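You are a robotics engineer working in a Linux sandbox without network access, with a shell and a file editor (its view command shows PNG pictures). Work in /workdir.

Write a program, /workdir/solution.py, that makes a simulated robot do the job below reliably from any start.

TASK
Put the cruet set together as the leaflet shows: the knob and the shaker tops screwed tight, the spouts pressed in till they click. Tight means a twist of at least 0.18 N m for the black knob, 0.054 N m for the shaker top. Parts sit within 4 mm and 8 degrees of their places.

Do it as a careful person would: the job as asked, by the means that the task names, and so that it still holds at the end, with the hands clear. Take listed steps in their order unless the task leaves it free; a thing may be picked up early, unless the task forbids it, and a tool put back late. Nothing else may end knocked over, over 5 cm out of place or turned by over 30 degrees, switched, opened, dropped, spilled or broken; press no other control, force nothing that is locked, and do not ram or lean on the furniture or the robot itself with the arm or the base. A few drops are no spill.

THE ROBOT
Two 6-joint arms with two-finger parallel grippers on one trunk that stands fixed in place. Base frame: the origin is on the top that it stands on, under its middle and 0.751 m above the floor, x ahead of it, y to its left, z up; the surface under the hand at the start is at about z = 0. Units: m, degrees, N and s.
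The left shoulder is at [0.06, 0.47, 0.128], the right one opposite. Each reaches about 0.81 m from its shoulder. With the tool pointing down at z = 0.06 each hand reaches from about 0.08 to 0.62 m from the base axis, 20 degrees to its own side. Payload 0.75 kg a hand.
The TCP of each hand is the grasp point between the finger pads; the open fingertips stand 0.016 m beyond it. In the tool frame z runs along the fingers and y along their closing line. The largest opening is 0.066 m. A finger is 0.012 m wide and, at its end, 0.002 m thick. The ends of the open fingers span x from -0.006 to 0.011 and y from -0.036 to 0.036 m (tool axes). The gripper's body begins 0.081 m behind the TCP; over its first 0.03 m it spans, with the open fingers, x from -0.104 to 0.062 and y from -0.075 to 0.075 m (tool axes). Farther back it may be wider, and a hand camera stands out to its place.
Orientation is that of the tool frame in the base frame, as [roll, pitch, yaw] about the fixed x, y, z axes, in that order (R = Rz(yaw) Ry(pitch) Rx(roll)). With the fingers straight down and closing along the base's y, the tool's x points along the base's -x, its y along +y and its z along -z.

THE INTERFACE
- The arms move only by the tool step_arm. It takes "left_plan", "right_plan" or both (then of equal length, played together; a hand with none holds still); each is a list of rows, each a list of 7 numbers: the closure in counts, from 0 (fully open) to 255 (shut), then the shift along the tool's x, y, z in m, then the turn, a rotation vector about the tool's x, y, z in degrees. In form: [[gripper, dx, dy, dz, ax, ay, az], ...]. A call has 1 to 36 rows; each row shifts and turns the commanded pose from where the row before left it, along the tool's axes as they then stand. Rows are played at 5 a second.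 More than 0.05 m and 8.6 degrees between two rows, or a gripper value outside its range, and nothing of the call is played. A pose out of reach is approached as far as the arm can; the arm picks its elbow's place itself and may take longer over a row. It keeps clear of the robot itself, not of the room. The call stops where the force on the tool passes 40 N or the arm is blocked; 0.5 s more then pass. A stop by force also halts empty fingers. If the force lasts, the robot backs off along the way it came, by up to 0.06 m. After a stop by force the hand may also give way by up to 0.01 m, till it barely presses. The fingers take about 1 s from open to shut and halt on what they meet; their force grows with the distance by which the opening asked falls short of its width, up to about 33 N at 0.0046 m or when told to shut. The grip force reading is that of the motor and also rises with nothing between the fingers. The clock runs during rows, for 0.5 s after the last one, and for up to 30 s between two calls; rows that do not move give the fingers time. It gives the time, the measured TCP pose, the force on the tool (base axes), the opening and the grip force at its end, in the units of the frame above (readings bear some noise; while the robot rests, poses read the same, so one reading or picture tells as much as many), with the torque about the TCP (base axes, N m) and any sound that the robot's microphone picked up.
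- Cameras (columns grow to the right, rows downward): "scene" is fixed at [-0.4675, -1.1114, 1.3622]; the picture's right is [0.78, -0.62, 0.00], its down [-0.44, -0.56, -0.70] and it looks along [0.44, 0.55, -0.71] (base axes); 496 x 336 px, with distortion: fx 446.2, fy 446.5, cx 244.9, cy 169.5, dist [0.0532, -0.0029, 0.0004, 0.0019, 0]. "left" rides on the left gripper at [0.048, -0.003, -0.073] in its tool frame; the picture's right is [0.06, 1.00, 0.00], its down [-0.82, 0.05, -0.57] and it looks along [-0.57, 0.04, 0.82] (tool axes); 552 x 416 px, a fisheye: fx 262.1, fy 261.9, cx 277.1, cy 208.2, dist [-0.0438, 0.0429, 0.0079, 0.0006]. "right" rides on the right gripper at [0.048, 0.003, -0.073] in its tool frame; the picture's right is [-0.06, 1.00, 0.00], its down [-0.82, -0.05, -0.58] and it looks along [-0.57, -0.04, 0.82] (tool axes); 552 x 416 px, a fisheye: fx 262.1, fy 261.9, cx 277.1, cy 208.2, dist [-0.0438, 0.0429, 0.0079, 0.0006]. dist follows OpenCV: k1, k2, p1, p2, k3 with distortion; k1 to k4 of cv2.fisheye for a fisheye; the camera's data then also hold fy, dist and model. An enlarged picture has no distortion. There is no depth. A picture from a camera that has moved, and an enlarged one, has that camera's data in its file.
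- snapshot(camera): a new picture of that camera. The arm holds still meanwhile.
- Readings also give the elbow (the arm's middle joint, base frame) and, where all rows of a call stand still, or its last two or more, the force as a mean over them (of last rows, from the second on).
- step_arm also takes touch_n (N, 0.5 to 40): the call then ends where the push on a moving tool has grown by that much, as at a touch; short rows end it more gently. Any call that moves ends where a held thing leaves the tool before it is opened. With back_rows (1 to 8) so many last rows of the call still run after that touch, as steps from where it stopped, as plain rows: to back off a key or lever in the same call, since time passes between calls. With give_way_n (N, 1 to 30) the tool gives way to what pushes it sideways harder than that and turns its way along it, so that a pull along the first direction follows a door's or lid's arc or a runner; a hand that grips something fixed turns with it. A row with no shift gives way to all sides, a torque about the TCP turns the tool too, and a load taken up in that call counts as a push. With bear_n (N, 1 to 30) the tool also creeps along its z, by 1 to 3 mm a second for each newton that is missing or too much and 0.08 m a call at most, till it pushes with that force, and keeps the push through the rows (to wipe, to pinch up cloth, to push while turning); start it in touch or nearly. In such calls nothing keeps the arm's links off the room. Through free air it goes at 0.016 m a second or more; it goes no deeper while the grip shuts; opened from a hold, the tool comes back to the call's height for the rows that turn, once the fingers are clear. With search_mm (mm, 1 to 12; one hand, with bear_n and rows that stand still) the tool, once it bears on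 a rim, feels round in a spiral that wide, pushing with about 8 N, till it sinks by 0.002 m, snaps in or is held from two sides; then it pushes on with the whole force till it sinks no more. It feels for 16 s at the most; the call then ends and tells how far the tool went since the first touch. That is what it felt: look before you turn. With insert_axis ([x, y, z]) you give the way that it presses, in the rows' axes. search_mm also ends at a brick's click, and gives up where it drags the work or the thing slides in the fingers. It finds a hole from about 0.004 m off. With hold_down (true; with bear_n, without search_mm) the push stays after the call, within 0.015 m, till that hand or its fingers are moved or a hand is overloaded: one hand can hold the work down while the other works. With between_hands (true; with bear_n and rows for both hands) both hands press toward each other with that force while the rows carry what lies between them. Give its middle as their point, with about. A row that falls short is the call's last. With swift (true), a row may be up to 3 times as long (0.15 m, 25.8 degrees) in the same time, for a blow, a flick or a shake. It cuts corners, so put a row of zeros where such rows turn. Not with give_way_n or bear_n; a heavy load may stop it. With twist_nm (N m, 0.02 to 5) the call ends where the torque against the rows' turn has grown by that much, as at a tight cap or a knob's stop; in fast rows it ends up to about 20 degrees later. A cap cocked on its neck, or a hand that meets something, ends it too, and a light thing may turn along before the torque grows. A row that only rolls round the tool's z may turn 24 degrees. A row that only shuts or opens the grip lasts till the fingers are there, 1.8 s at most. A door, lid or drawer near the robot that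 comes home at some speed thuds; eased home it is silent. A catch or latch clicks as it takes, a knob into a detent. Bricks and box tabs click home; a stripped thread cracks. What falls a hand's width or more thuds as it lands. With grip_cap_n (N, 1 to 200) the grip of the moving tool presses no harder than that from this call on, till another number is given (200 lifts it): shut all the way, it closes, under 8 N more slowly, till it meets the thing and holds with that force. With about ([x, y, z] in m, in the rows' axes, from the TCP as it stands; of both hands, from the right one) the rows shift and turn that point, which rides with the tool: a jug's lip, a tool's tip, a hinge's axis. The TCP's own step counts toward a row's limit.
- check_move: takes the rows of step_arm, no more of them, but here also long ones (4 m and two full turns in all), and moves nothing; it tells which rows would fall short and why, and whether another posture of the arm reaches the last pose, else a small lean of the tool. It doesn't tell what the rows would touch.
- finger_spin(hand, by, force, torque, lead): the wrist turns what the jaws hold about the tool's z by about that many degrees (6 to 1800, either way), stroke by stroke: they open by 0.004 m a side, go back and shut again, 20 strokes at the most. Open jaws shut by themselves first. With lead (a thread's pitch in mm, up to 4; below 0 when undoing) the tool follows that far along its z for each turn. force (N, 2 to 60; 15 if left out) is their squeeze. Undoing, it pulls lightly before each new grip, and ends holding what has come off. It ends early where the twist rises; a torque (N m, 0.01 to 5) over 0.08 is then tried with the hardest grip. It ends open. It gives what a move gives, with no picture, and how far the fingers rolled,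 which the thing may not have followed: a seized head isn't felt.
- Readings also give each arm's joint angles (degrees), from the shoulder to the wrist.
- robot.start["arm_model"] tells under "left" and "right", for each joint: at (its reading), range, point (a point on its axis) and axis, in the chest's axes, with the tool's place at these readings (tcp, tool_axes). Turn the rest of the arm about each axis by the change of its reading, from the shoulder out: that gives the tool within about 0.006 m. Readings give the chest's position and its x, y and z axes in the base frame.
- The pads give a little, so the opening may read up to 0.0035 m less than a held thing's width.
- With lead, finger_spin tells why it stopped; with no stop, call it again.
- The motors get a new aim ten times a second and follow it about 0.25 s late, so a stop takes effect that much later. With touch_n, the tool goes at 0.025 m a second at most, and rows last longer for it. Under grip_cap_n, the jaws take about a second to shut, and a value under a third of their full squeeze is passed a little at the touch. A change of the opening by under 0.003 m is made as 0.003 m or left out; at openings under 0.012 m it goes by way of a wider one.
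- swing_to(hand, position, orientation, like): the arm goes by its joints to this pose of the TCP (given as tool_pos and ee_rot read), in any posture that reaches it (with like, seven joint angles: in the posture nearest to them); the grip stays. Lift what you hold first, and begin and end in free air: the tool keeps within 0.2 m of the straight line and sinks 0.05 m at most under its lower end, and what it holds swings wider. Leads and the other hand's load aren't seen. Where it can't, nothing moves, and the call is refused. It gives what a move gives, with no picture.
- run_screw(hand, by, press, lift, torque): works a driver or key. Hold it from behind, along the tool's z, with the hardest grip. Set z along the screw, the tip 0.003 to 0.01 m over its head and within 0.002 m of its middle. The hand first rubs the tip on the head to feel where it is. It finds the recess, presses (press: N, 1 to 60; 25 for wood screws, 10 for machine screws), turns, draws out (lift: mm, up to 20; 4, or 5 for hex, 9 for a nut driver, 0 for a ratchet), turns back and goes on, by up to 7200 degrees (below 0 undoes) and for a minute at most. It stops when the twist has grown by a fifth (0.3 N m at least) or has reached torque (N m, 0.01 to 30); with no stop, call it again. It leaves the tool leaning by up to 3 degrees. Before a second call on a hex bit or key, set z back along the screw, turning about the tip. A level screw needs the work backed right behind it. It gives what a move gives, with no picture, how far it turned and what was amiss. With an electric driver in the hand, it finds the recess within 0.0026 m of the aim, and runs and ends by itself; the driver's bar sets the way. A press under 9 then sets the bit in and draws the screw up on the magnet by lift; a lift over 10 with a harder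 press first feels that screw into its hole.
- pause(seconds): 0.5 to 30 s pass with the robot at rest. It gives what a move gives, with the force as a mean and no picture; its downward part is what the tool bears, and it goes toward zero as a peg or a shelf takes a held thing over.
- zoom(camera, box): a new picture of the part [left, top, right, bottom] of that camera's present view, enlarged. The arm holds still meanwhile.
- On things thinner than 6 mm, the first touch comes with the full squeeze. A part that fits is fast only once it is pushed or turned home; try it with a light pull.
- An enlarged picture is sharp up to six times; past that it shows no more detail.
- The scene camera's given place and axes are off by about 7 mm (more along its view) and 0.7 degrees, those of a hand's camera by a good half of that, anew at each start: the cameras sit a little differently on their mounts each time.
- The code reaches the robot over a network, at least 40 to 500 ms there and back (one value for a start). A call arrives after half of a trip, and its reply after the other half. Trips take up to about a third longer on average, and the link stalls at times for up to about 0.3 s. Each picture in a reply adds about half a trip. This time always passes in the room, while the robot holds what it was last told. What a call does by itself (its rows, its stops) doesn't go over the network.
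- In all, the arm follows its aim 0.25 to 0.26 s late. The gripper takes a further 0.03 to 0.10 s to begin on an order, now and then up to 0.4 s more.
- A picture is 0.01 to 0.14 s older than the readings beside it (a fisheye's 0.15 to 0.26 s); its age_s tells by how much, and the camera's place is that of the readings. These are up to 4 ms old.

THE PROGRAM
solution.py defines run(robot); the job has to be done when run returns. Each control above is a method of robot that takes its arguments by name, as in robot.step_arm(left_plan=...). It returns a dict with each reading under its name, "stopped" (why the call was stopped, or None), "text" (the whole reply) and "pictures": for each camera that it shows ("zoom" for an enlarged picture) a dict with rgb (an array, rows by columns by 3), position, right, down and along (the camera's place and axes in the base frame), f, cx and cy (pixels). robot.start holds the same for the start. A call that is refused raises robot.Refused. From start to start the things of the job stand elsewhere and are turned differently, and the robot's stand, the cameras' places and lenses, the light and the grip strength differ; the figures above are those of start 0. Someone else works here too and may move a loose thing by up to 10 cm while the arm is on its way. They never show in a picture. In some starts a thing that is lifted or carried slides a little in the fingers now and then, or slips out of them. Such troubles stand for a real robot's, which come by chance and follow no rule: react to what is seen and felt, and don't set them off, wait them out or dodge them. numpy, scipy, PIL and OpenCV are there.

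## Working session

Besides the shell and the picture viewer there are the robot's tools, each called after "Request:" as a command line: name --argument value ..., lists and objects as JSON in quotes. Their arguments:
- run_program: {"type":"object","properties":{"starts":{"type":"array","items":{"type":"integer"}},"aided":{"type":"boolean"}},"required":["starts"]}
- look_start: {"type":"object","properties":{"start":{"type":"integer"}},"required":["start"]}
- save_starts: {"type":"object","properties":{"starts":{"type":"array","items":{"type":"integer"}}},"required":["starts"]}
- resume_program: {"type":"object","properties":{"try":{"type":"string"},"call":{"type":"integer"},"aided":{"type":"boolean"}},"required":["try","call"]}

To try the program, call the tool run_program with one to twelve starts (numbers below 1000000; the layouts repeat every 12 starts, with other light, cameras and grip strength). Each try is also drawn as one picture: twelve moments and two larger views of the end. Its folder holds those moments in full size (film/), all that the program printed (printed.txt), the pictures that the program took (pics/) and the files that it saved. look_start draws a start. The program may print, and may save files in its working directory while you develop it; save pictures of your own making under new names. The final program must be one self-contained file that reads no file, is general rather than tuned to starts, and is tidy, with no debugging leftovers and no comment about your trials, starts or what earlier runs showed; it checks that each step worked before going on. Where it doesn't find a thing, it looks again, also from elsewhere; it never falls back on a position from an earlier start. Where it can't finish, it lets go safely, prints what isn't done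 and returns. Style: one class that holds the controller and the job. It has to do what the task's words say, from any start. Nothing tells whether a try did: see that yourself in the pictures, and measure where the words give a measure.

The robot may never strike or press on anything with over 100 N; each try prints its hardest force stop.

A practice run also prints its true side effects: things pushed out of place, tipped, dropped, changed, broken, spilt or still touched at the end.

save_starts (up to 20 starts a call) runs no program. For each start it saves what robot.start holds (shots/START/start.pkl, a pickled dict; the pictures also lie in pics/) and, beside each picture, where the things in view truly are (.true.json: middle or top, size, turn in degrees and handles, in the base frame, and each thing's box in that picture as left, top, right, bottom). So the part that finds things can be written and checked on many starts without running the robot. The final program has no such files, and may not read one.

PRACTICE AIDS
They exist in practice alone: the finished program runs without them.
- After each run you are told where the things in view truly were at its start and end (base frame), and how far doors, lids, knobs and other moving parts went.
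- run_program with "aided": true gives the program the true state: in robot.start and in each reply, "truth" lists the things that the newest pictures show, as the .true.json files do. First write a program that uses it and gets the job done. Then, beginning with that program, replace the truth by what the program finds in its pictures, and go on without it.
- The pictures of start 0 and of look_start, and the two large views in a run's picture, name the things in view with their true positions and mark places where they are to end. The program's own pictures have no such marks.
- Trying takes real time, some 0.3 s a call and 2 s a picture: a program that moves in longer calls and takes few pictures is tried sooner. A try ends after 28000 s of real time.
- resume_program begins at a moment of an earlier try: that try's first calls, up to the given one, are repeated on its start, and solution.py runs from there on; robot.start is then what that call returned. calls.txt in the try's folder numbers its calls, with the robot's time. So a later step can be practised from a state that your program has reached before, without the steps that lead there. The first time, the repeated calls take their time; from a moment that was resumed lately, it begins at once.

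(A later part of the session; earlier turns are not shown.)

```bash
cd /workdir; sed -n 20,85p src/a_x_shapes.py | head -70; cat src/b_motion.py
```

```text
    for start, end in zip(corners, np.roll(corners, -1, 0)):
        count = max(int(norm(end - start) / spacing), 1)
        line = start + (np.arange(count)[:, None] + 0.5) / count * (end - start)
        tangent = unit(np.r_[end - start, 0])
        side = np.cross(tangent, UP) * (-1 if inward else 1)
        rows.append(edge_rows(np.c_[line, np.full(count, high[2])], tangent, side, UP, 0.7))
        rows.append(edge_rows(np.c_[line, np.full(count, low[2])], tangent, side, UP if standing else -UP, 0.7, standing))
    return np.vstack(rows)


def hole_edges(radius, bottom, top, spacing, at):
    """Both rims of a hole in a plate that is seen from above."""
    points, tangents, outward = ring(radius, top, spacing, at)
    return np.vstack([edge_rows(points, tangents, -outward, UP, 0.7),
                      edge_rows(points - (top - bottom) * UP, tangents, -outward, UP, 0.7, True)])


def turned_surface(profile, spacing, colours=()):
    """Edge, limb and skin samples of a profile (radius, height) turned about z."""
    profile = np.array(profile, float)
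    sides = np.diff(profile, axis=0)
    normals = unit(sides[:, ::-1] * [1, -1])
    edges, limbs, skin = [], [np.zeros((0, 4))], []
    for (radius, height), before, after in zip(profile[1:], normals, normals[1:]):
        points, tangents, outward = ring(radius, height, spacing)
        faces = [normal[0] * outward + normal[1] * UP for normal in (before, after)]
        concave = before[0] * after[1] < before[1] * after[0]
        edges.append(edge_rows(points, tangents, *faces, 0.7 * (before @ after < 0.6), concave))
    for start, side, normal in zip(profile, sides, normals):
        count = int(norm(side) / spacing + 0.5)
        if normal[0] > 0.05 and count:
            along = start + (np.arange(count)[:, None] + 0.5) / count * side
            limbs.append(np.c_[along * MM, np.tile(normal, (count, 1))])
        count = int(norm(side) / (2 * spacing)) + 1
        for radius, height in start + (np.arange(count)[:, None] + 0.5) / count * side:
            for tint, (_, low, high) in enumerate(colours):
                if normal[0] > -0.5 and low <= height <= high:
                    points, _, outward = ring(radius, height, 2 * spacing)
                    area = 2 * np.pi * radius * norm(side) / count / len(points) * MM ** 2
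                    skin.append(np.c_[points * MM, normal[0] * outward + normal[1] * UP,
                                      np.tile([area, tint], (len(points), 1))])
    return np.vstack(edges), np.vstack(limbs), np.vstack(skin or [np.zeros((0, 8))])


def finish_shape(shape):
    """Add what follows from a shape's solids: its middle, reach and a filling of balls."""
    shape.solids = np.array(shape.solids)
    extent = shape.solids[:, 12:15] + shape.solids[:, 15:].max(1)[:, None] * [1, 1, 0]
    low, high = (shape.solids[:, :3] - extent).min(0), (shape.solids[:, :3] + extent).max(0)
    shape.middle, shape.height = (low + high) / 2, high[2]
    shape.reach = norm(shape.edges[:, :3] - shape.middle).max()
    balls = []
    for solid in shape.solids:
        centre, half, radius = solid[:3], solid[12:15], solid[15:].max()
        if radius:
            size = min(radius * 0.5, half[2])
            for height in np.linspace(size - half[2], half[2] - size, int(half[2] / max(size, 0.006) * 1.2) + 1):
                girth = np.interp(height, [-half[2], half[2]], solid[15:])
                around = heading(np.arange(8) * np.pi / 4) * (girth - size) if radius > 0.005 else np.zeros((1, 3))
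                balls += [np.r_[centre + point + height * UP, size if radius > 0.005 else radius] for point in around]
        else:
            size = half.min()
            grid = [np.linspace(size - h, h - size, int((h - size) / 0.011) + 1) for h in half]
            balls += [np.r_[centre + point, size] for point in itertools.product(*grid)]
    shape.balls = np.array(balls)
    shape.hull = shape.edges[:, :3] if shape.turned else np.array(list(itertools.product(*zip(low, high))))


class Setback(Exception):
    """A step went wrong in a way that calls for another look and another try."""


class CruetAssembler:
    """Controller for both arms, and the assembly job."""

    def __init__(self, robot):
        self.robot = robot
        self.reply = robot.start
        self.random = np.random.default_rng(0)
        self.things = {}
        self.fitted = []
        self.fixtures = SURROUNDS
        self.unseen = UNSEEN
        self.setbacks = 0
        self.arms = [Record(name=hand, nominal=NOMINAL[hand], mount=(CAMERA_PLACE[hand], turn(CAMERA_TURN[hand])),
                            drift=np.zeros((6, 2)), doubt=np.tile(np.diag([(0.3 * DEG) ** 2, 0.1]), (6, 1, 1)),
                            closure=0, held=None, push=0.0, guard=GUARD_MARGIN) for hand in HANDS]
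        for arm, other in zip(self.arms, self.arms[::-1]):
            arm.other = other
            self.set_errors(arm, np.zeros(len(ERROR_SIZES)))
            self.take_readings(arm)
            self.lose_anchor(arm)
        for arm in self.arms:
            arm.lens = self.make_view(arm, robot.start["pictures"][arm.name])

    # ------------------------------------------------------------------ readings

    def call(self, name, **arguments):
        try:
            reply = getattr(self.robot, name)(**arguments)
        except self.robot.Refused as refusal:
            raise Setback("%s was refused: %s" % (name, refusal)) from None
        if "left_tool_pos" in reply:
            self.reply = reply
            for arm in self.arms:
                self.take_readings(arm)
        return reply

    @staticmethod
    def reconcile(arm, angles, position, frame, weights):
        """Joint angles that agree best with rounded angles and a rounded TCP pose."""
        origin, attitude = forward(arm.nominal, angles)
        weights = np.repeat(weights, 3)
        gap = np.r_[position - origin, turn_vector(frame @ attitude.T)]
        rows = np.vstack([jacobian(arm.nominal, angles, origin) * weights[:, None], np.eye(6)])
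        return angles + np.linalg.lstsq(rows, np.r_[gap * weights, np.zeros(6)], rcond=None)[0]

    def take_readings(self, arm):
        hand, reply = arm.name, self.reply
        angles = np.delete(reply[hand + "_joint angles"], 2) * DEG * JOINT_SIGNS[hand]
        frame = Rotation.from_euler("xyz", reply[hand + "_ee_rot"], degrees=True).as_matrix()
        arm.reading = self.reconcile(arm, angles, reply[hand + "_tool_pos"], frame, [6.0, 0.6])
        arm.opening = reply[hand + "_gripper_width"]
        if arm.held:
            position, frame = self.pose(arm)
            arm.held.thing.position, arm.held.thing.frame = position + frame @ arm.held.position, frame @ arm.held.frame

    def hold(self, arm, thing):
        """Note that a hand has a thing, and how that sits in it now."""
        position, frame = self.pose(arm)
        arm.held = Record(thing=thing, position=(thing.position - position) @ frame, frame=frame.T @ thing.frame)

    @staticmethod
    def joints(arm):
        return arm.reading + arm.errors[:6]

    def pose(self, arm):
        return forward(arm, self.joints(arm))

    def holder_of(self, thing):
        return next((arm for arm in self.arms if arm.held and arm.held.thing is thing), None)

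    def whim(self):
        """A random bonus that makes a plan come out differently after a setback."""
        return self.random.normal(0, 0.15 * min(self.setbacks, 3))

    # ------------------------------------------------------------------ servoing

    @staticmethod
    def servo_lag(arm, q):
        """Sag of each joint under gravity and the tool's downward push, and half its friction band."""
        position, frame, axes, points = arm_frames(arm, q)
        masses = LINK_MASSES + ((arm.held.thing.shape.mass if arm.held else 0) - arm.push / 9.81,)
        centres = (points[2], points[3], points[3] + 0.1 * frame[:, 2], position)
        torque = sum(-9.81 * mass * np.cross(axes, centre - points)[:, 2] * (np.arange(6) < carriers)
                     for mass, centre, carriers in zip(masses, centres, (2, 3, 6, 6)))
        sag = torque / STIFFNESS
        return sag, FRICTION + LOAD_FRICTION * abs(sag)

    def command_for(self, arm, reading):
        sag, band = self.servo_lag(arm, reading)
        return reading - sag - arm.drift[:, 0] + arm.direction * band * (1 + arm.drift[:, 1])

    def learn_lag(self, arm, travelled):
        """Kalman update of each joint's offset and friction from where it came to rest."""
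        surprise = self.command_for(arm, arm.reading) - arm.command
        row = np.stack([np.ones(6), -arm.direction * self.servo_lag(arm, arm.reading)[1]], 1)
        arm.doubt[:, 0, 0] += (0.25 * DEG) ** 2 * min(1.0, 0.08 + travelled / (15 * DEG))
        spread = apply(arm.doubt, row)
        gain = spread / (dot(row, spread) + (0.13 * DEG) ** 2)[:, None]
        arm.drift += gain * np.clip(surprise, -DEG, DEG)[:, None]
        arm.drift[:, 1] = np.clip(arm.drift[:, 1], -0.7, 1.0)
        arm.doubt -= gain[:, :, None] * spread[:, None, :]

    def lose_anchor(self, arm):
        """The robot has changed the commanded pose by itself: estimate it."""
        arm.direction, arm.push = np.zeros(6), 0.0
        arm.command = self.command_for(arm, arm.reading)
        arm.anchored = False

    def anchor(self, arm):
        """Make the commanded pose known again; only in free air."""
        if arm.anchored:
            return
        position, frame = forward(arm.nominal, arm.command)
        angles = Rotation.from_matrix(frame).as_euler("xyz", degrees=True)
        try:
            self.call("swing_to", hand=arm.name, position=position.tolist(), orientation=angles.tolist(),
                      like=list(self.reply[arm.name + "_joint angles"]))
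        except Setback:
            return
        arm.anchored = True
        arm.drift[:, 0] = 0
        arm.doubt[:, 0, 0] = (0.3 * DEG) ** 2

    def rows_for(self, arm, path, push):
        """step_arm rows that take the true joints along a path, allowing for sag and friction."""
        rows, expected = [], arm.reading
        for q in [path[0]] * int(max(push - arm.push, (arm.push - push) / 2) / PUSH_RATE) + list(path):
            arm.push += np.clip(push - arm.push, -2 * PUSH_RATE, PUSH_RATE)
            move = q - arm.errors[:6] - expected
            moving = abs(move) > 0.05 * DEG
            arm.direction = np.where(moving, np.sign(move), arm.direction)
            expected = expected + move * moving
            command = self.command_for(arm, expected)
            for pieces in itertools.count(1):
                positions, frames = forward(arm.nominal, np.linspace(arm.command, command, pieces + 1))
                back = np.swapaxes(frames[:-1], 1, 2)
                shifts, turns = apply(back, np.diff(positions, axis=0)), turn_vector(back @ frames[1:]) / DEG
                if norm(shifts).max() < 0.049 and norm(turns).max() < 8.5:
                    break
            rows += [[arm.closure] + row for row in np.hstack([shifts, turns]).tolist()]
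            arm.command = command
        return rows

    def send(self, arm, rows, **options):
        """Play rows; tells whether all of them ran."""
        for first in range(0, len(rows), 36):
            reply = self.call("step_arm", **{arm.name + "_plan": rows[first:first + 36]}, **options)
            if reply["stopped"] or "out of reach" in reply["text"]:
                self.lose_anchor(arm)
                arm.guard += 3 * MM * ("robot's body" in reply["text"])
                return False
        return True

    @staticmethod
    def still_rows(arm, count):
        return [[arm.closure] + [0.0] * 6] * count

    def follow(self, arm, path, free=True, push=0.0):
        """Move along true joint angles, pushing down with so many newtons; in free air the servo model learns."""
        start = arm.reading
        if not self.send(arm, self.rows_for(arm, path, push) + self.still_rows(arm, 1)):
            raise Setback("the %s arm was stopped: %s" % (arm.name, self.reply["stopped"]))
        if free:
            self.learn_lag(arm, abs(arm.reading - start)[:5].max())

    def straight_path(self, arm, position, frame, step, start=None):
        """Joint path along a straight line of the TCP."""
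        origin, attitude = start or self.pose(arm)
        twist = turn_vector(frame @ attitude.T)
        count = int(max(norm(position - origin) / step, norm(twist) / (5 * DEG))) + 1
        share = np.arange(1, count + 1)[:, None] / count
        path, slack = inverse(arm, origin + share * (position - origin), turn(share * twist) @ attitude)
        if slack.min() < -6 * DEG or path[:, 2].min() < 14 * DEG:
            raise Setback("the %s arm cannot move straight there" % arm.name)
        return path

    def move_straight(self, arm, position, frame=None, step=0.012, free=True):
        frame = self.pose(arm)[1] if frame is None else frame
        self.follow(arm, self.straight_path(arm, position, frame, step), free)

    def set_opening(self, arm, width, **options):
        arm.closure = int(round(255 * np.clip(1 - width / FULL_OPENING, 0, 1)))
        return self.send(arm, self.still_rows(arm, 2), **options)

    # ------------------------------------------------------------------ obstacles and paths

    def scenery(self, without=()):
        """Solids of everything that stands in the room."""
        things = [placed_solids(thing.shape.solids, thing.position, thing.frame)
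                  for name, thing in self.things.items() if name not in without]
        return np.vstack([ROBOT_SOLIDS, self.fixtures] + things)

    def arm_solids(self, arm, q=None):
        position, frame, _, points = arm_frames(arm, self.joints(arm) if q is None else q)
        return np.vstack([placed_solids(HAND_SOLIDS, position, frame),
                          rod_between(points[1], points[2], 0.05), rod_between(points[2], points[3], 0.04)])

    def obstacles(self, arm):
        return np.vstack([self.scenery([arm.held.thing.name] if arm.held else ()), self.unseen, self.arm_solids(arm.other)])

    @staticmethod
    def load_balls(held):
        balls = held.thing.shape.balls.copy()
        balls[:, :3] = held.position + balls[:, :3] @ held.frame.T
        return balls

    def moving_balls(self, arm):
        balls = hand_balls(arm.opening)
        return np.vstack([balls, self.load_balls(arm.held)]) if arm.held else balls

    @staticmethod
    def clearance(arm, q, balls, solids, limit=0.03):
        """Least distance from the hand's balls and the forearm to the solids, and from the arm to itself."""
        position, frame, _, points = arm_frames(arm, q)
        centres = position[..., None, :] + balls[:, :3] @ np.swapaxes(frame, -1, -2)
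        gaps = np.full(centres.shape[:-1], float(limit))
        for group in (balls[:, 3] <= 0.016, balls[:, 3] > 0.016):
            if group.any():
                radii = balls[group, 3]
                gaps[..., group] = distance_to(solids, centres[..., group, :], limit + radii.max()) - radii
        elbow, wrist = points[..., 2:3, :], points[..., 3:4, :]
        forearm = wrist + np.linspace(0.15, 1, 6)[:, None] * (elbow - wrist)
        forearm_gap = distance_to(solids, forearm, limit + 0.035) - 0.035
        bulky = (balls[:, 2] > -0.13) & (balls[:, 3] > 0.012)
        offset, back = centres[..., bulky, :] - wrist, unit(elbow - wrist)
        own_gap = norm(offset - np.maximum(dot(offset, back), 0)[..., None] * back) - balls[bulky, 3] - 0.02
        gaps = [gaps, forearm_gap, 3 * own_gap, dot(wrist - arm.shoulder, heading(q[..., :1])) - 0.05]
        if norm(position - arm.shoulder).min() < 0.33:
            position, frame = forward(arm.nominal, q - arm.errors[:6])
            own = balls[:len(BODY_BALLS) + 2 * len(FINGER_BALLS)]
            centres = position[..., None, :] + own[:, :3] @ np.swapaxes(frame, -1, -2)
            gaps.append(solid_distance(BASE_GUARD[arm.name], centres) - own[:, 3] - arm.guard)
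        return np.minimum(np.concatenate(gaps, -1).min(-1), limit)

    @staticmethod
    def paced(arm, postures, steps):
        """Postures for rows along a dense path: no longer than the steps there, and easing in and out."""
        positions, frames = forward(arm, postures)
        turned = norm(turn_vector(np.swapaxes(frames[:-1], 1, 2) @ frames[1:]))
        effort = np.maximum.reduce([norm(np.diff(positions, axis=0)), turned * 0.25,
                                    abs(np.diff(postures, axis=0)).max(1) * 0.2])
        way = np.r_[0, np.cumsum(effort / steps + 1e-9)]
        speeds = np.r_[0.5, np.ones(int(way[-1])), 0.6, 0.25]
        marks = np.cumsum(speeds) / speeds.sum() * way[-1]
        return np.stack([np.interp(marks, way, column) for column in postures.T], 1)

    def joint_path(self, arm, corners, step):
        """Evenly spaced postures along straight joint moves."""
        legs = [np.linspace(a, b, 30, endpoint=False) for a, b in zip(corners, corners[1:])]
        return self.paced(arm, np.vstack(legs + [corners[-1]]), step)

    @staticmethod
    def shifted(arm, q, shift):
        """A posture with the hand shifted: straight if the arm can, else raised by the shoulder."""
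        position, frame = forward(arm, q)
        moved, slack = inverse(arm, position + shift, frame)
        if slack > 0 and abs(moved - q).max() < 70 * DEG:
            return moved
        reach = max(norm((position - arm.shoulder)[:2]), 0.25)
        return np.maximum(q - np.eye(6)[1] * norm(shift) / reach, JOINT_LOW)

    def route_choices(self, arm, start, goal, plain):
        """Corners of ways between two postures: first plain ones over the top, then random ones."""
        for up, down in sorted(itertools.product((0, 0.05, 0.11, 0.19), repeat=2), key=sum) * plain:
            yield [start, self.shifted(arm, start, up * UP), self.shifted(arm, goal, down * UP), goal]
        backs = -forward(arm, np.array([start, goal]))[1][:, :, 2]
        for _ in range(100):
            ways = unit(UP + backs * self.random.uniform(0, 1.5, (2, 1)) + self.random.normal(0, 0.35, (2, 3)))
            out, down = ways * self.random.uniform(0.02, 0.15, (2, 1))
            middle = start + self.random.uniform(0.2, 0.8, 6) * (goal - start) + self.random.normal(0, 12 * DEG, 6)
            middle = np.clip(self.shifted(arm, middle, self.random.uniform(0.05, 0.25) * UP), JOINT_LOW, JOINT_HIGH)
            yield [start, self.shifted(arm, start, out), middle, self.shifted(arm, goal, down), goal]

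    def find_route(self, arm, goal, margin, plain=True):
        """The first way to a posture that keeps the margin, else the roomiest; its room is 1 at the margin and 0 at the least."""
        start, balls, solids = self.joints(arm), self.moving_balls(arm), self.obstacles(arm)
        ends = self.clearance(arm, np.array([start, goal]), balls, solids, margin) - 1.5 * MM
        tips, best = forward(arm, np.array([start, goal]))[0], Record(room=-np.inf)
        for corners in self.route_choices(arm, start, goal, plain):
            path = self.joint_path(arm, corners, 0.01)
            away = np.maximum(norm(forward(arm, path)[0][:, None] - tips), 0.1 * norm(path[:, None] - [start, goal]))
            least = np.minimum((ends + 0.04 * away).min(1), 0.006)
            wanted = np.minimum((ends + 0.15 * away).min(1), margin - 1e-6)
            room = ((self.clearance(arm, path, balls, solids, margin) - least) / (wanted - least + 1e-5)).min()
            if room > best.room:
                best = Record(room=room, corners=corners)
            if room >= 1:
                break
        return best

    def drive(self, arm, corners, step):
        """Follow a way through free air, more slowly where it is narrow."""
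        path = np.vstack([corners[0], self.joint_path(arm, corners, 0.005)])
        gaps = self.clearance(arm, path, self.moving_balls(arm), self.obstacles(arm))
        steps = np.clip(1.3 * ndimage.minimum_filter1d(gaps, 7), 0.007, step)
        self.anchor(arm)
        self.follow(arm, self.paced(arm, path, ndimage.uniform_filter1d(steps, 5)[1:]))

    @staticmethod
    def rest_posture(arm):
        side = SIDE[arm.name]
        return inverse(arm, np.array([0.3, 0.42 * side, 0.3]), tool_frame(-0.7 * side, 0.15))[0]

    def travel(self, arm, goal, margin=0.025, step=0.033):
        """Go to a posture round all that is known, moving the other arm away if need be."""
        for plain in (True, False, False):
            route, other = self.find_route(arm, goal, margin, plain), arm.other
            crowded = self.clearance(arm, self.joint_path(arm, route.corners, 0.02), self.moving_balls(arm), self.arm_solids(other))
            if (crowded.min() < 0.02 or route.room < 0.7) and not other.held:
                aside = self.find_route(other, self.rest_posture(other), margin)
                if aside.room > 0 and norm(self.joints(other) - aside.corners[-1]) > 5 * DEG:
                    self.drive(other, aside.corners, step)
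                    route = self.find_route(arm, goal, margin, plain)
            if route.room > 0:
                try:
                    return self.drive(arm, route.corners, step)
                except Setback:
                    if self.reply["stopped"]:
                        raise
        raise Setback("no free way for the %s arm" % arm.name)

    def withdraw(self, arm):
        """Lift a hand out of the things on the table."""
        lift = 0.19 - self.pose(arm)[0][2]
        if lift > 0.02:
            self.travel(arm, self.shifted(arm, self.joints(arm), lift * UP), step=0.02)

    # ------------------------------------------------------------------ pictures

    @staticmethod
    def picture_frame(picture):
        left, _, right = np.linalg.svd(np.array([picture["right"], picture["down"], picture["along"]]).T)
        return left @ right

    def make_view(self, arm, picture):
        place, attitude = arm.mount
        frame = self.picture_frame(picture) @ attitude.T
        reading = self.reconcile(arm, arm.reading, picture["position"] - frame @ place, frame, [8.0, 3.0])
        view = Record(arm=arm, rgb=picture["rgb"], size=picture["rgb"].shape[1::-1], reading=reading, slack=scatter(1.5),
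                      focal=np.array([picture["f"], picture.get("fy", picture["f"])]),
                      middle=np.array([picture["cx"], picture["cy"]]),
                      dist=np.r_[picture["dist"][::-1], 1] if picture.get("model") == "fisheye" else None,
                      postures=[(each, each.reading, each.opening) for each in self.arms])
        view.centre, view.frame = self.camera_pose(arm, view.reading)
        return view

    def snapshot(self, arm):
        return self.make_view(arm, self.call("snapshot", camera=arm.name)["pictures"][arm.name])

    def preview(self, arm, q):
        """The camera's view from a posture, without a picture."""
        view = Record(**vars(arm.lens))
        view.postures = [(arm, q - arm.errors[:6], arm.opening), (arm.other, arm.other.reading, arm.other.opening)]
        view.centre, view.frame = self.camera_pose(arm, q - arm.errors[:6])
        return view

    def zoom(self, arm, centre, radius):
        """An enlarged picture of a ball in the room, or the whole picture if that does not fit."""
        lens = self.preview(arm, self.joints(arm))
        rim = project(lens, centre + radius * heading(np.arange(8) * np.pi / 4) @ frame_along(centre - lens.centre).T)
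        half = max(np.ptp(rim, axis=0).max() / 2, 46)
        if half > 150:
            return self.snapshot(arm)
        middle = np.clip((rim.min(0) + rim.max(0)) / 2, half, np.array(lens.size) - half)
        reply = self.call("zoom", camera=arm.name, box=np.r_[middle - half, middle + half].tolist())
        return self.make_view(arm, reply["pictures"]["zoom"])

    def go_and_see(self, arm, points, worth, solids, nearest=0.13):
        """Bring a camera to where it shows the points, from the direction of most worth."""
        count, target = 2500, points.mean(0)
        rise = np.arcsin(self.random.uniform(0.1, 1, (count, 1)))
        sights = heading(self.random.uniform(0, 2 * np.pi, count)) * np.cos(rise) + UP * np.sin(rise)
        distances = nearest + self.random.exponential(0.05, count)
        aims = frame_along(np.array([-0.25, 0, 1]) + self.random.normal(0, 0.14, (count, 3)))
        frames = frame_along(-sights) @ turn_about(2, self.random.uniform(0, 2 * np.pi, count)) @ np.swapaxes(aims, 1, 2)
        q, slack = inverse(arm, target + sights * distances[:, None] - frames @ (arm.mount[0] + arm.errors[6:9]), frames)
        merit = worth(sights) - 5 * distances - 0.12 * norm(q - self.joints(arm))
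        order = [k for k in np.argsort(-merit) if slack[k] > 2 * DEG]
        balls, obstacles = self.moving_balls(arm), self.obstacles(arm)
        for first in range(0, len(order), 60):
            batch = q[order[first:first + 60]]
            for goal in batch[self.clearance(arm, batch, balls, obstacles) > 0.02]:
                if self.unblocked(self.preview(arm, goal), points, solids).mean() > 0.8 and self.find_route(arm, goal, 0.02).room > 0.5:
                    self.travel(arm, goal, 0.02)
                    return True
        return False
```

```bash
cd /workdir; cat src/c_calib.py src/c_vision.py
```

```text
    # ------------------------------------------------------------------ self-calibration

    @staticmethod
    def set_errors(arm, errors):
        arm.errors = errors
        arm.shoulder, arm.tilt = arm.nominal.shoulder + errors[12:15], turn(np.r_[errors[15:], 0])

    @staticmethod
    def camera_pose(arm, reading):
        """Where a hand's camera truly is at a joint reading."""
        position, frame = forward(arm, reading + arm.errors[:6])
        return position + frame @ (arm.mount[0] + arm.errors[6:9]), frame @ arm.mount[1] @ turn(arm.errors[9:12])

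    def pose_sensitivity(self, views):
        """Refresh the views' poses; return their derivative by both arms' error terms."""
        slope = np.zeros((len(views), 6, 2, len(ERROR_SIZES)))
        for block, view in zip(slope, views):
            arm, own = view.arm, block[:, HANDS.index(view.arm.name)]
            view.centre, view.frame = self.camera_pose(arm, view.reading)
            q = view.reading + arm.errors[:6]
            own[:, :6] = jacobian(arm, q, view.centre)
            own[:3, 6:9], own[3:, 9:12] = forward(arm, q)[1], view.frame
            own[:3, 12:15], own[:, 15:] = np.eye(3), np.vstack([skew(arm.shoulder - view.centre), np.eye(3)])[:, :2]
        return slope.reshape(len(views), 6, -1)

    def correct_errors(self, step):
        for arm, part in zip(self.arms, step.reshape(2, -1)):
            self.set_errors(arm, arm.errors + part)

    @staticmethod
    def features(view):
        grey = cv2.cvtColor(view.rgb, cv2.COLOR_RGB2GRAY)
        grey = (np.sqrt(grey / 255.0) * 255).astype(np.uint8)
        sift = cv2.SIFT_create(1300, contrastThreshold=0.012, enable_precise_upscale=True)
        points, descriptors = sift.detectAndCompute(grey, None)
        pixels = np.array([point.pt for point in points])
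        rays = bearings(view, pixels)
        keep = rays[:, 2] > 0.35
        descriptors = np.sqrt(descriptors / (descriptors.sum(1, keepdims=True) + 1e-9))
        return pixels[keep], rays[keep], descriptors[keep]

    def match_views(self, views):
        """Feature rays, the view of each, and the index pairs that look alike."""
        found = [self.features(view) for view in views]
        first = np.cumsum([0] + [len(entry[0]) for entry in found])
        pairs = []
        for i, j in itertools.combinations(range(len(views)), 2):
            if norm(views[i].centre - views[j].centre) < 0.025:
                continue
            likeness = found[i][2] @ found[j][2].T
            a, b = np.arange(len(likeness)), likeness.argmax(1)
            best = likeness[a, b]
            keep = likeness.max(0)[b] == best
            likeness[a, b] = 0
            keep &= 1 - best < 0.68 * (1 - likeness.max(1))
            keep &= norm(found[i][0] - found[j][0][b]) > 8
            if keep.sum() >= 12:
                pairs.append(np.stack([first[i] + a[keep], first[j] + b[keep]], 1))
        owner = np.repeat(np.arange(len(views)), np.diff(first))
        return np.vstack([entry[1] for entry in found]), owner, np.vstack(pairs)

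    def fit_epipolar(self, views, rays, owner, pairs, prior):
        """Estimate the error terms from ray pairs; return which pairs agree."""
        i, j = owner[pairs.T]
        for scale in (0.1, 0.06, 0.04, 0.025, 0.015, 0.008, 0.005, 0.003, 0.003, 0.002):
            slope = self.pose_sensitivity(views)
            world = apply(np.array([view.frame for view in views])[owner], rays)
            centres = np.array([view.centre for view in views])
            a, b, base = world[pairs[:, 0]], world[pairs[:, 1]], centres[j] - centres[i]
            across_a, across_b, normal = np.cross(base, a), np.cross(base, b), np.cross(a, b)
            size = np.sqrt(dot(across_a, across_a) + dot(across_b, across_b))
            error = dot(across_a, b) / size
            rows = (np.einsum("nk,nkp->np", np.hstack([-normal, np.cross(across_b, a)]), slope[i])
                    + np.einsum("nk,nkp->np", np.hstack([normal, np.cross(b, across_a)]), slope[j]))
            rows /= size[:, None]
            weight = 1 / (1 + (error / scale) ** 2) ** 2 / (3 * scale) ** 2
            known = np.concatenate([arm.errors for arm in self.arms])
            self.correct_errors(-np.linalg.solve(rows.T @ (rows * weight[:, None]) + np.diag(prior),
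                                                 rows.T @ (weight * error) + prior * known))
        return abs(error) < 0.004

    def calibrate(self, views):
        """Bundle adjustment of joint offsets and camera mounts; returns the landmarks."""
        prior = np.tile(ERROR_SIZES, 2) ** -2
        rays, owner, pairs = self.match_views(views)
        pairs = pairs[self.fit_epipolar(views, rays, owner, pairs, prior)]
        links = coo_matrix((np.ones(len(pairs)), pairs.T), (len(rays), len(rays)))
        used = np.unique(pairs)
        track = np.unique(connected_components(links, directed=False)[1][used], return_inverse=True)[1]
        rays, owner, count, size = rays[used], owner[used], track.max() + 1, 6 * len(views)

        def total(index, values, length):
            sums = np.zeros((length,) + values.shape[1:])
            np.add.at(sums, index, values)
            return sums

        wobble = np.zeros((len(views), 6))
        prior = np.r_[prior, np.tile(np.repeat([0.3 * MM, 0.05 * DEG], 3), len(views)) ** -2]
        points = None
        for round_, scale in enumerate((0.006, 0.004, 0.003, 0.002, 0.002, 0.002, 0.002, 0.002, 0)):
            slope = np.hstack([self.pose_sensitivity(views).reshape(size, -1), np.eye(size)])
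            for view, shift in zip(views, wobble):
                view.centre, view.frame = view.centre + shift[:3], turn(shift[3:]) @ view.frame
            if not scale:
                break
            centres = np.array([view.centre for view in views])[owner]
            world = apply(np.array([view.frame for view in views])[owner], rays)
            across = np.swapaxes(frame_along(world)[..., :2], 1, 2)
            if points is None:
                square = np.swapaxes(across, 1, 2) @ across
                points = apply(np.linalg.inv(total(track, square, count) + 1e-9 * np.eye(3)),
                               total(track, apply(square, centres), count))
            offset = points[track] - centres
            depth = np.maximum(dot(offset, world), 0.02)
            error = apply(across, offset) / depth[:, None]
            weight = (depth > 0.05) / (1 + dot(error, error) / scale ** 2) ** 2 / scale ** 2
            by_point = (across - error[..., None] * world[:, None]) / depth[:, None, None]
            by_view = np.concatenate([-by_point, by_point @ skew(offset)], 2)
            point_rows = np.swapaxes(by_point, 1, 2) * weight[:, None, None]
            view_rows = np.swapaxes(by_view, 1, 2) * weight[:, None, None]
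            curvature = total(track, point_rows @ by_point, count) + np.eye(3)
            pull = total(track, apply(point_rows, error), count)
            if round_ >= 3:
                level = (norm(points[:, :2]) < 0.9) / (1 + (points[:, 2] / (2 * MM)) ** 2) ** 2 / MM ** 2
                curvature[:, 2, 2] += level
                pull[:, 2] += level * points[:, 2]
            spread = np.linalg.inv(curvature)
            mixed = total(track * len(views) + owner, view_rows @ by_point, count * len(views))
            mixed = mixed.reshape(count, size, 3)
            gain = mixed @ spread
            reduced = -np.tensordot(gain, mixed, ((0, 2), (0, 2)))
            for k, block in enumerate(total(owner, view_rows @ by_view, len(views))):
                reduced[6 * k:6 * k + 6, 6 * k:6 * k + 6] += block
            force = total(owner, apply(view_rows, error), len(views)).ravel() - apply(gain, pull).sum(0)
            known = np.concatenate([arm.errors for arm in self.arms] + [wobble.ravel()])
            information = slope.T @ reduced @ slope + np.diag(prior)
            step = -np.linalg.solve(information, slope.T @ force + prior * known)
            self.correct_errors(step[:-size])
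            wobble += step[-size:].reshape(-1, 6)
            points = points - apply(spread, pull + (slope @ step) @ mixed)
        for view in views:
            view.slack = scatter(0.3)
        agreeing = total(track, norm(error) < 0.003, count)
        return points[(agreeing >= 3) & (np.trace(spread, axis1=1, axis2=2) < (5 * MM) ** 2)]

    # ------------------------------------------------------------------ fitting shapes to pictures

    @staticmethod
    def pixel_size(view, point):
        """Width of a pixel at a point, in metres."""
        across = frame_along(point - view.centre)[:, :2].T * MM
        return MM / norm(project(view, point + across) - project(view, point)).mean()

    @staticmethod
    def tones(rgb):
        """Log brightness and two log colour ratios."""
        mix = np.array([[0.3, 0.5, 0.2], [1.0, -1.0, 0.0], [0.0, -1.0, 1.0]], np.float32)
        return np.log(rgb.astype(np.float32) + 10) @ mix.T

    @staticmethod
    def tint_match(view, tones, tint):
        """How much more pixels look like a tint than like the table or the boards, from 0 to 1."""
        def likeness(name):
            offset = (tones - view.arm.light - TINTS[name][0]) / TINTS[name][1]
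            return 1 / (1 + dot(offset, offset) / 8) ** 4

        own = likeness(tint)
        return own / (own + likeness("table") + likeness("board") * (tint != "board") + 0.07)

    @staticmethod
    def sample(image, pixels):
        pixels = np.clip(pixels, -5, 2000).astype(np.float32)
        return cv2.remap(image, pixels[..., 0], pixels[..., 1], cv2.INTER_LINEAR, borderMode=cv2.BORDER_REPLICATE)

    @staticmethod
    def view_balls(view):
        """Balls of both arms as they stood when a picture was taken."""
        found = []
        for arm, reading, opening in view.postures:
            position, frame, _, points = arm_frames(arm, reading + arm.errors[:6])
            balls = hand_balls(opening)
            if arm is view.arm:
                balls = balls[:2 * len(FINGER_BALLS)]
            balls[:, :3] = position + balls[:, :3] @ frame.T
            links = np.vstack([np.linspace(points[1], points[2], 8), np.linspace(points[2], points[3], 8)[:-1]])
            found += [balls * [1, 1, 1, 1.15] + [0, 0, 0, MM], np.c_[links, np.full(len(links), 0.035)]]
        return np.vstack(found)

    def unblocked(self, view, points, solids):
        """Which points lie inside a picture with nothing known in front of them."""
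        pixels, offset = project(view, points), points - view.centre
        depth = norm(offset)
        rays = offset / depth[:, None]
        clear = ((pixels > 3) & (pixels < np.array(view.size) - 4)).all(1) & (rays @ view.frame[:, 2] > 0.42)
        if not clear.any():
            return clear
        balls = self.view_balls(view)
        towards = balls[:, :3] - view.centre
        along = rays @ towards.T
        covered = (dot(towards, towards) - along ** 2 < balls[:, 3] ** 2) & (along > 0) & (along < depth[:, None] + 2 * MM)
        clear &= ~covered.any(1)
        clear[clear] = ~hidden_by(solids, view.centre, points[clear])
        return clear

    def patch(self, view, centre, radius, step):
        """The picture redrawn on a square that faces the camera, with the points of that square."""
        axes = frame_along(centre - view.centre)
        marks = np.arange(-int(radius / step), int(radius / step) + 1) * step
        points = centre + marks[None, :, None] * axes[:, 0] + marks[:, None, None] * axes[:, 1]
        blur = 0.45 * step / self.pixel_size(view, centre)
        image = cv2.GaussianBlur(view.rgb, (0, 0), blur) if blur > 0.6 else view.rgb
        return self.tones(self.sample(image, project(view, points))), points, axes

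    @staticmethod
    def edge_directions(tones):
        """For each pixel the doubled angle of its edge, as a vector that is longer for a clearer edge."""
        smooth = cv2.GaussianBlur(tones, (0, 0), 0.7) * np.float32([1, 1.6, 1.6])
        gx, gy = (cv2.Sobel(smooth, -1, *order, scale=0.125) for order in ((1, 0), (0, 1)))
        power = dot(gx, gx) + dot(gy, gy)
        scale = 1 / (power + 0.35 * cv2.GaussianBlur(power, (0, 0), 2.0) + 0.02 ** 2)
        return np.dstack([(dot(gx, gx) - dot(gy, gy)) * scale, 2 * dot(gx, gy) * scale])

    def search(self, shape, centre, views, frames, span, solids, heights, count=3):
        """Best poses of a shape near a point, by edge and tint votes; its lowest point lies within heights."""
        step = shape.spacing / 2.2
        moves = ball_grid(span, 2 * step)
        slide = int(span / step) + 1
        total = np.zeros((len(frames), len(moves)), np.float32)
        for view in views:
            tones, square, axes = self.patch(view, centre, (shape.reach + span) * 1.15 + 4 * step, step)
            size, depth = len(square), norm(centre - view.centre)
            coarse = square[::4, ::4] + (view.centre - square[::4, ::4]) * (shape.reach * 0.6 / depth)
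            clear = self.unblocked(view, coarse.reshape(-1, 3), solids).reshape(coarse.shape[:2])
            if not clear.any():
                continue
            clear = np.kron(clear, np.ones((4, 4), np.float32))[2:, 2:]
            clear = np.pad(clear, (0, 2), "edge")[:size, :size]
            maps = np.dstack([self.edge_directions(tones), np.full((size, size), -0.2)]) * clear[..., None]
            tints = np.dstack([(self.tint_match(view, tones, tint) - 0.3) * clear for tint in shape.tints])

            def windows(image, points):
                local = (points + centre - view.centre) @ axes
                corner = np.rint(local[:, :2] / local[:, 2:] * depth / step).astype(int) + size // 2 - slide
                corner = np.clip(corner, 0, size - 2 * slide - 1)
                strips = np.lib.stride_tricks.sliding_window_view(image, (2 * slide + 1, 2 * slide + 1), (1, 2))
                return strips[:, corner[:, 1], corner[:, 0]].reshape(-1, (2 * slide + 1) ** 2)

            maps, tints = (np.ascontiguousarray(np.moveaxis(image, 2, 0), np.float32) for image in (maps, tints))
            eyes = (view.centre - centre) @ frames + shape.middle
            local = (moves + centre - view.centre) @ axes
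            cell = np.clip(np.rint(local[:, :2] / local[:, 2:] * depth / step).astype(int) + slide, 0, 2 * slide)
            cell = cell[:, 1] * (2 * slide + 1) + cell[:, 0]
            trust = min(1.0, 1.1 * MM / self.pixel_size(view, centre))
            for k, (points, tangents, weights) in enumerate(zip(*outline(shape, eyes))):
                shown = weights > 0
                along = tangents[shown] @ frames[k].T @ axes
                angle = 2 * np.arctan2(along[:, 1], along[:, 0])
                mix = np.float32([-np.cos(angle), -np.sin(angle), np.ones_like(angle)] * weights[shown])
                votes = mix.ravel() @ windows(maps, (points[shown] - shape.middle) @ frames[k].T)
                skin = shape.skin
                area = skin[:, 6] * dot(unit(eyes[k] - skin[:, :3]), skin[:, 3:6]) / (shape.spacing * TINT_BAND)
                skin, area = skin[area > 0], area[area > 0]
                mix = np.float32(area * (skin[:, 7] == np.arange(len(tints))[:, None]))
                votes += mix.ravel() @ windows(tints, (skin[:, :3] - shape.middle) @ frames[k].T)
                votes = cv2.dilate(votes.reshape(2 * slide + 1, -1), np.ones((3, 3)), iterations=int(slack_of(view) / step + 0.3))
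                total[k] += trust * votes.ravel()[cell]
        lowest = ((shape.hull - shape.middle) @ frames[:, 2].T).min(0)
        lowest = centre[2] + moves[:, 2] + lowest[:, None]
        total[(lowest < heights[0] - 1.5 * step) | (lowest > heights[1] + 1.5 * step)] = -1e6
        poses = []
        for _ in range(count):
            k, m = np.unravel_index(total.argmax(), total.shape)
            poses.append(Record(shape=shape, position=centre + moves[m] - frames[k] @ shape.middle, frame=frames[k]))
            axis = 2 if shape.turned else 0
            alike = frames[:, :, axis] @ frames[k, :, axis] > np.cos(25 * DEG)
            total[np.ix_(alike, norm(moves - moves[m]) < 6 * MM)] = -1e6
        return poses

    def find_edges(self, view, image, points, tangents, window, grain):
        """For outline samples: the direction across, the offset to the best edge, and its strength."""
        across = unit(np.cross(tangents, points - view.centre))
        pixels = project(view, points)
        side, ahead = ((project(view, points + grain * way) - pixels) for way in (across, tangents))
        half = int(2.2 * window / grain) + 2
        marks = np.arange(-half, half + 1)
        line = pixels[:, None] + marks[:, None] * side[:, None]
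        lines = [self.sample(image, line + k * ahead[:, None]).astype(np.float32) for k in (-2, -1, 0, 1, 2)]
        behind, tones, beyond = (self.tones(sum(part) / len(part)) * np.float32([1, 1.6, 1.6])
                                 for part in (lines[:2], lines, lines[3:]))
        change, askew = norm(tones[:, 2:] - tones[:, :-2]), norm(beyond - behind)[:, 2:-2]
        before, here, after = change[:, :-2], change[:, 1:-1], change[:, 2:]
        offsets = (marks[2:-2] + 0.5 * (after - before) / np.maximum(2 * here - before - after, 1e-6)) * grain
        strength = (here >= before) * (here > after) * here ** 2 / (here ** 2 + 0.06 ** 2 + 2 * askew ** 2 + 0.1 * change.max(1)[:, None] ** 2)
        best = np.arange(len(points)), (strength * np.exp(-0.5 * np.minimum((offsets / window) ** 2, 50))).argmax(1)
        return across, np.clip(offsets[best], -3 * window, 3 * window), np.minimum(1.15 * strength[best], 1)

    def seen_outline(self, thing, view, solids):
        """Points, tangents and weights of the part of a thing's outline that a picture should show."""
        eye = (view.centre - thing.position) @ thing.frame
        points, tangents, weights = (part[0] for part in outline(thing.shape, eye[None]))
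        points, shown = thing.position + points @ thing.frame.T, weights > 0
        shown[shown] = self.unblocked(view, points[shown], solids)
        return points[shown], tangents[shown] @ thing.frame.T, weights[shown]

    def edge_votes(self, thing, view, solids, span):
        """How well a thing's outline lies on a picture's edges for a square of shifts across the line of sight."""
        points, tangents, weights = self.seen_outline(thing, view, solids)
        if len(points) < 6:
            return np.zeros((1, 1), np.float32), np.zeros((1, 1, 3)), np.eye(3)[:, :2]
        middle = points.mean(0)
        pixel, axes = self.pixel_size(view, middle), frame_along(middle - view.centre)[:, :2]
        step = max(0.5 * MM, pixel, span / 16)
        marks = np.arange(-int(span / step), int(span / step) + 1) * step
        shifts = marks[:, None, None] * axes[:, 0] + marks[:, None] * axes[:, 1]
        small = cv2.resize(view.rgb, None, fx=pixel / step, fy=pixel / step, interpolation=cv2.INTER_AREA)
        pixels = (project(view, points[:, None] + shifts.reshape(-1, 3)) + 0.5) * pixel / step - 0.5
        along = project(view, points + MM * tangents) - project(view, points)
        angle = 2 * np.arctan2(along[:, 1], along[:, 0])
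        votes = -np.einsum("kn,nmk->m", np.array([np.cos(angle), np.sin(angle)]) * weights,
                           self.sample(self.edge_directions(self.tones(small)), pixels))
        return np.float32(np.maximum(votes, 0)).reshape(shifts.shape[:2]), shifts, axes / step

    def slide(self, thing, views, solids, span, prior):
        """The shift of a thing, and a further one for each picture, that lay its outline best on their edges."""
        moves = ball_grid(span, max(0.5 * MM, span / 10))
        total, found = np.zeros(len(moves)), []
        for view in views:
            votes, shifts, axes = self.edge_votes(thing, view, solids, span + 3 * slack_of(view))
            across = unit(axes.T)
            firmness = across.T @ np.linalg.inv(across @ view.slack @ across.T) @ across
            loose = cv2.dilate(votes, np.uint8(dot(shifts @ firmness, shifts) < 2.5))
            total += loose[tuple(np.clip(np.rint(moves @ axes).astype(int) + len(votes) // 2, 0, len(votes) - 1).T)]
            found.append((votes.ravel(), shifts.reshape(-1, 3), across.T @ across, firmness))
        move = moves[((total + 1) * np.exp(-0.02 * dot(moves @ prior[:3, :3], moves))).argmax()]
        extras = []
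        for votes, shifts, flatten, firmness in found:
            rest = shifts - move @ flatten
            extras.append(rest[((votes + 1) * np.exp(-0.05 * dot(rest @ firmness, rest))).argmax()] * (votes.size > 1))
        return move, extras

    def refine(self, thing, views, solids, window, prior=LOOSE, span=0.0):
        """Pull a thing's pose onto the edges in the pictures, each of which may be off by its slack.

        The prior is a 6 x 6 information matrix for shift and turn about the shape's middle.
        """
        moved, shifts = np.zeros(6), np.zeros((len(views), 3))
        if span or max(map(slack_of, views)) > MM:
            moved[:3], shifts = self.slide(thing, views, solids, span, prior)
        shape, frame, sights = thing.shape, thing.frame, []
        position, middle = thing.position + moved[:3], middle_of(thing) + moved[:3]
        for view, shift in zip(views, shifts):
            pixel = self.pixel_size(view, middle)
            grain = max(0.7 * pixel, 0.25 * MM)
            sights.append(Record(view=view, grain=grain, shift=shift, image=view.rgb if grain < 1.3 * pixel
                                 else cv2.GaussianBlur(view.rgb, (0, 0), 0.45 * grain / pixel)))
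        for round_ in range(8):
            information, pull = prior.copy(), -prior @ moved
            for sight in sights:
                view, reach = sight.view, max(window * 0.72 ** round_, 0.45 * MM, 1.1 * sight.grain)
                eye = (view.centre - position - sight.shift) @ frame
                points, tangents, weights = (part[0] for part in outline(shape, eye[None]))
                points, tangents = position + points @ frame.T, tangents @ frame.T
                if round_ in (0, 4):
                    sight.clear = weights > 0
                    sight.clear[sight.clear] = self.unblocked(view, points[sight.clear], solids)
                shown = sight.clear & (weights > 0)
                own, tug, sight.tally = np.zeros((6, 6)), np.zeros(6), (0, 0, 0)
                if shown.sum() >= 4:
                    across, offsets, strength = self.find_edges(view, sight.image, points[shown] + sight.shift,
                                                                tangents[shown], reach, sight.grain)
                    near = np.exp(-0.25 * (offsets / reach) ** 2)
                    rows = np.hstack([across, np.cross(points[shown] - middle, across)])
                    weighted = rows.T * weights[shown] * strength * near / (0.6 * MM + sight.grain) ** 2
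                    own, tug = weighted @ rows, weighted @ offsets
                    sight.tally = (weights[shown] @ (strength * near ** 2), weights[shown].sum(), weights.sum())
                firmness = np.linalg.inv(view.slack)
                sight.slack = np.linalg.inv(own[:3, :3] + firmness)
                taken = sight.slack @ (tug[:3] - firmness @ sight.shift)
                sight.shift, sight.follows = sight.shift + taken, sight.slack @ own[:3]
                information += own - own[:, :3] @ sight.follows
                pull += tug - own[:, :3] @ taken
            step = np.linalg.solve(information, pull)
            for sight in sights:
                sight.shift = sight.shift - sight.follows @ step
            moved += step
            middle, frame = middle + step[:3], turn(step[3:]) @ frame
            position = middle - frame @ shape.middle
        tally = np.array([sight.tally for sight in sights], float).reshape(-1, 3)
        return Record(shape=shape, position=position, frame=frame, spread=np.linalg.inv(information), tally=tally,
                      shifts=[(sight.shift, sight.slack) for sight in sights], support=tally[:, 0].sum() / (tally[:, 1].sum() + 3),
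                      sightings=(tally[:, 1] / (tally[:, 2] + 1e-9)).sum())
```

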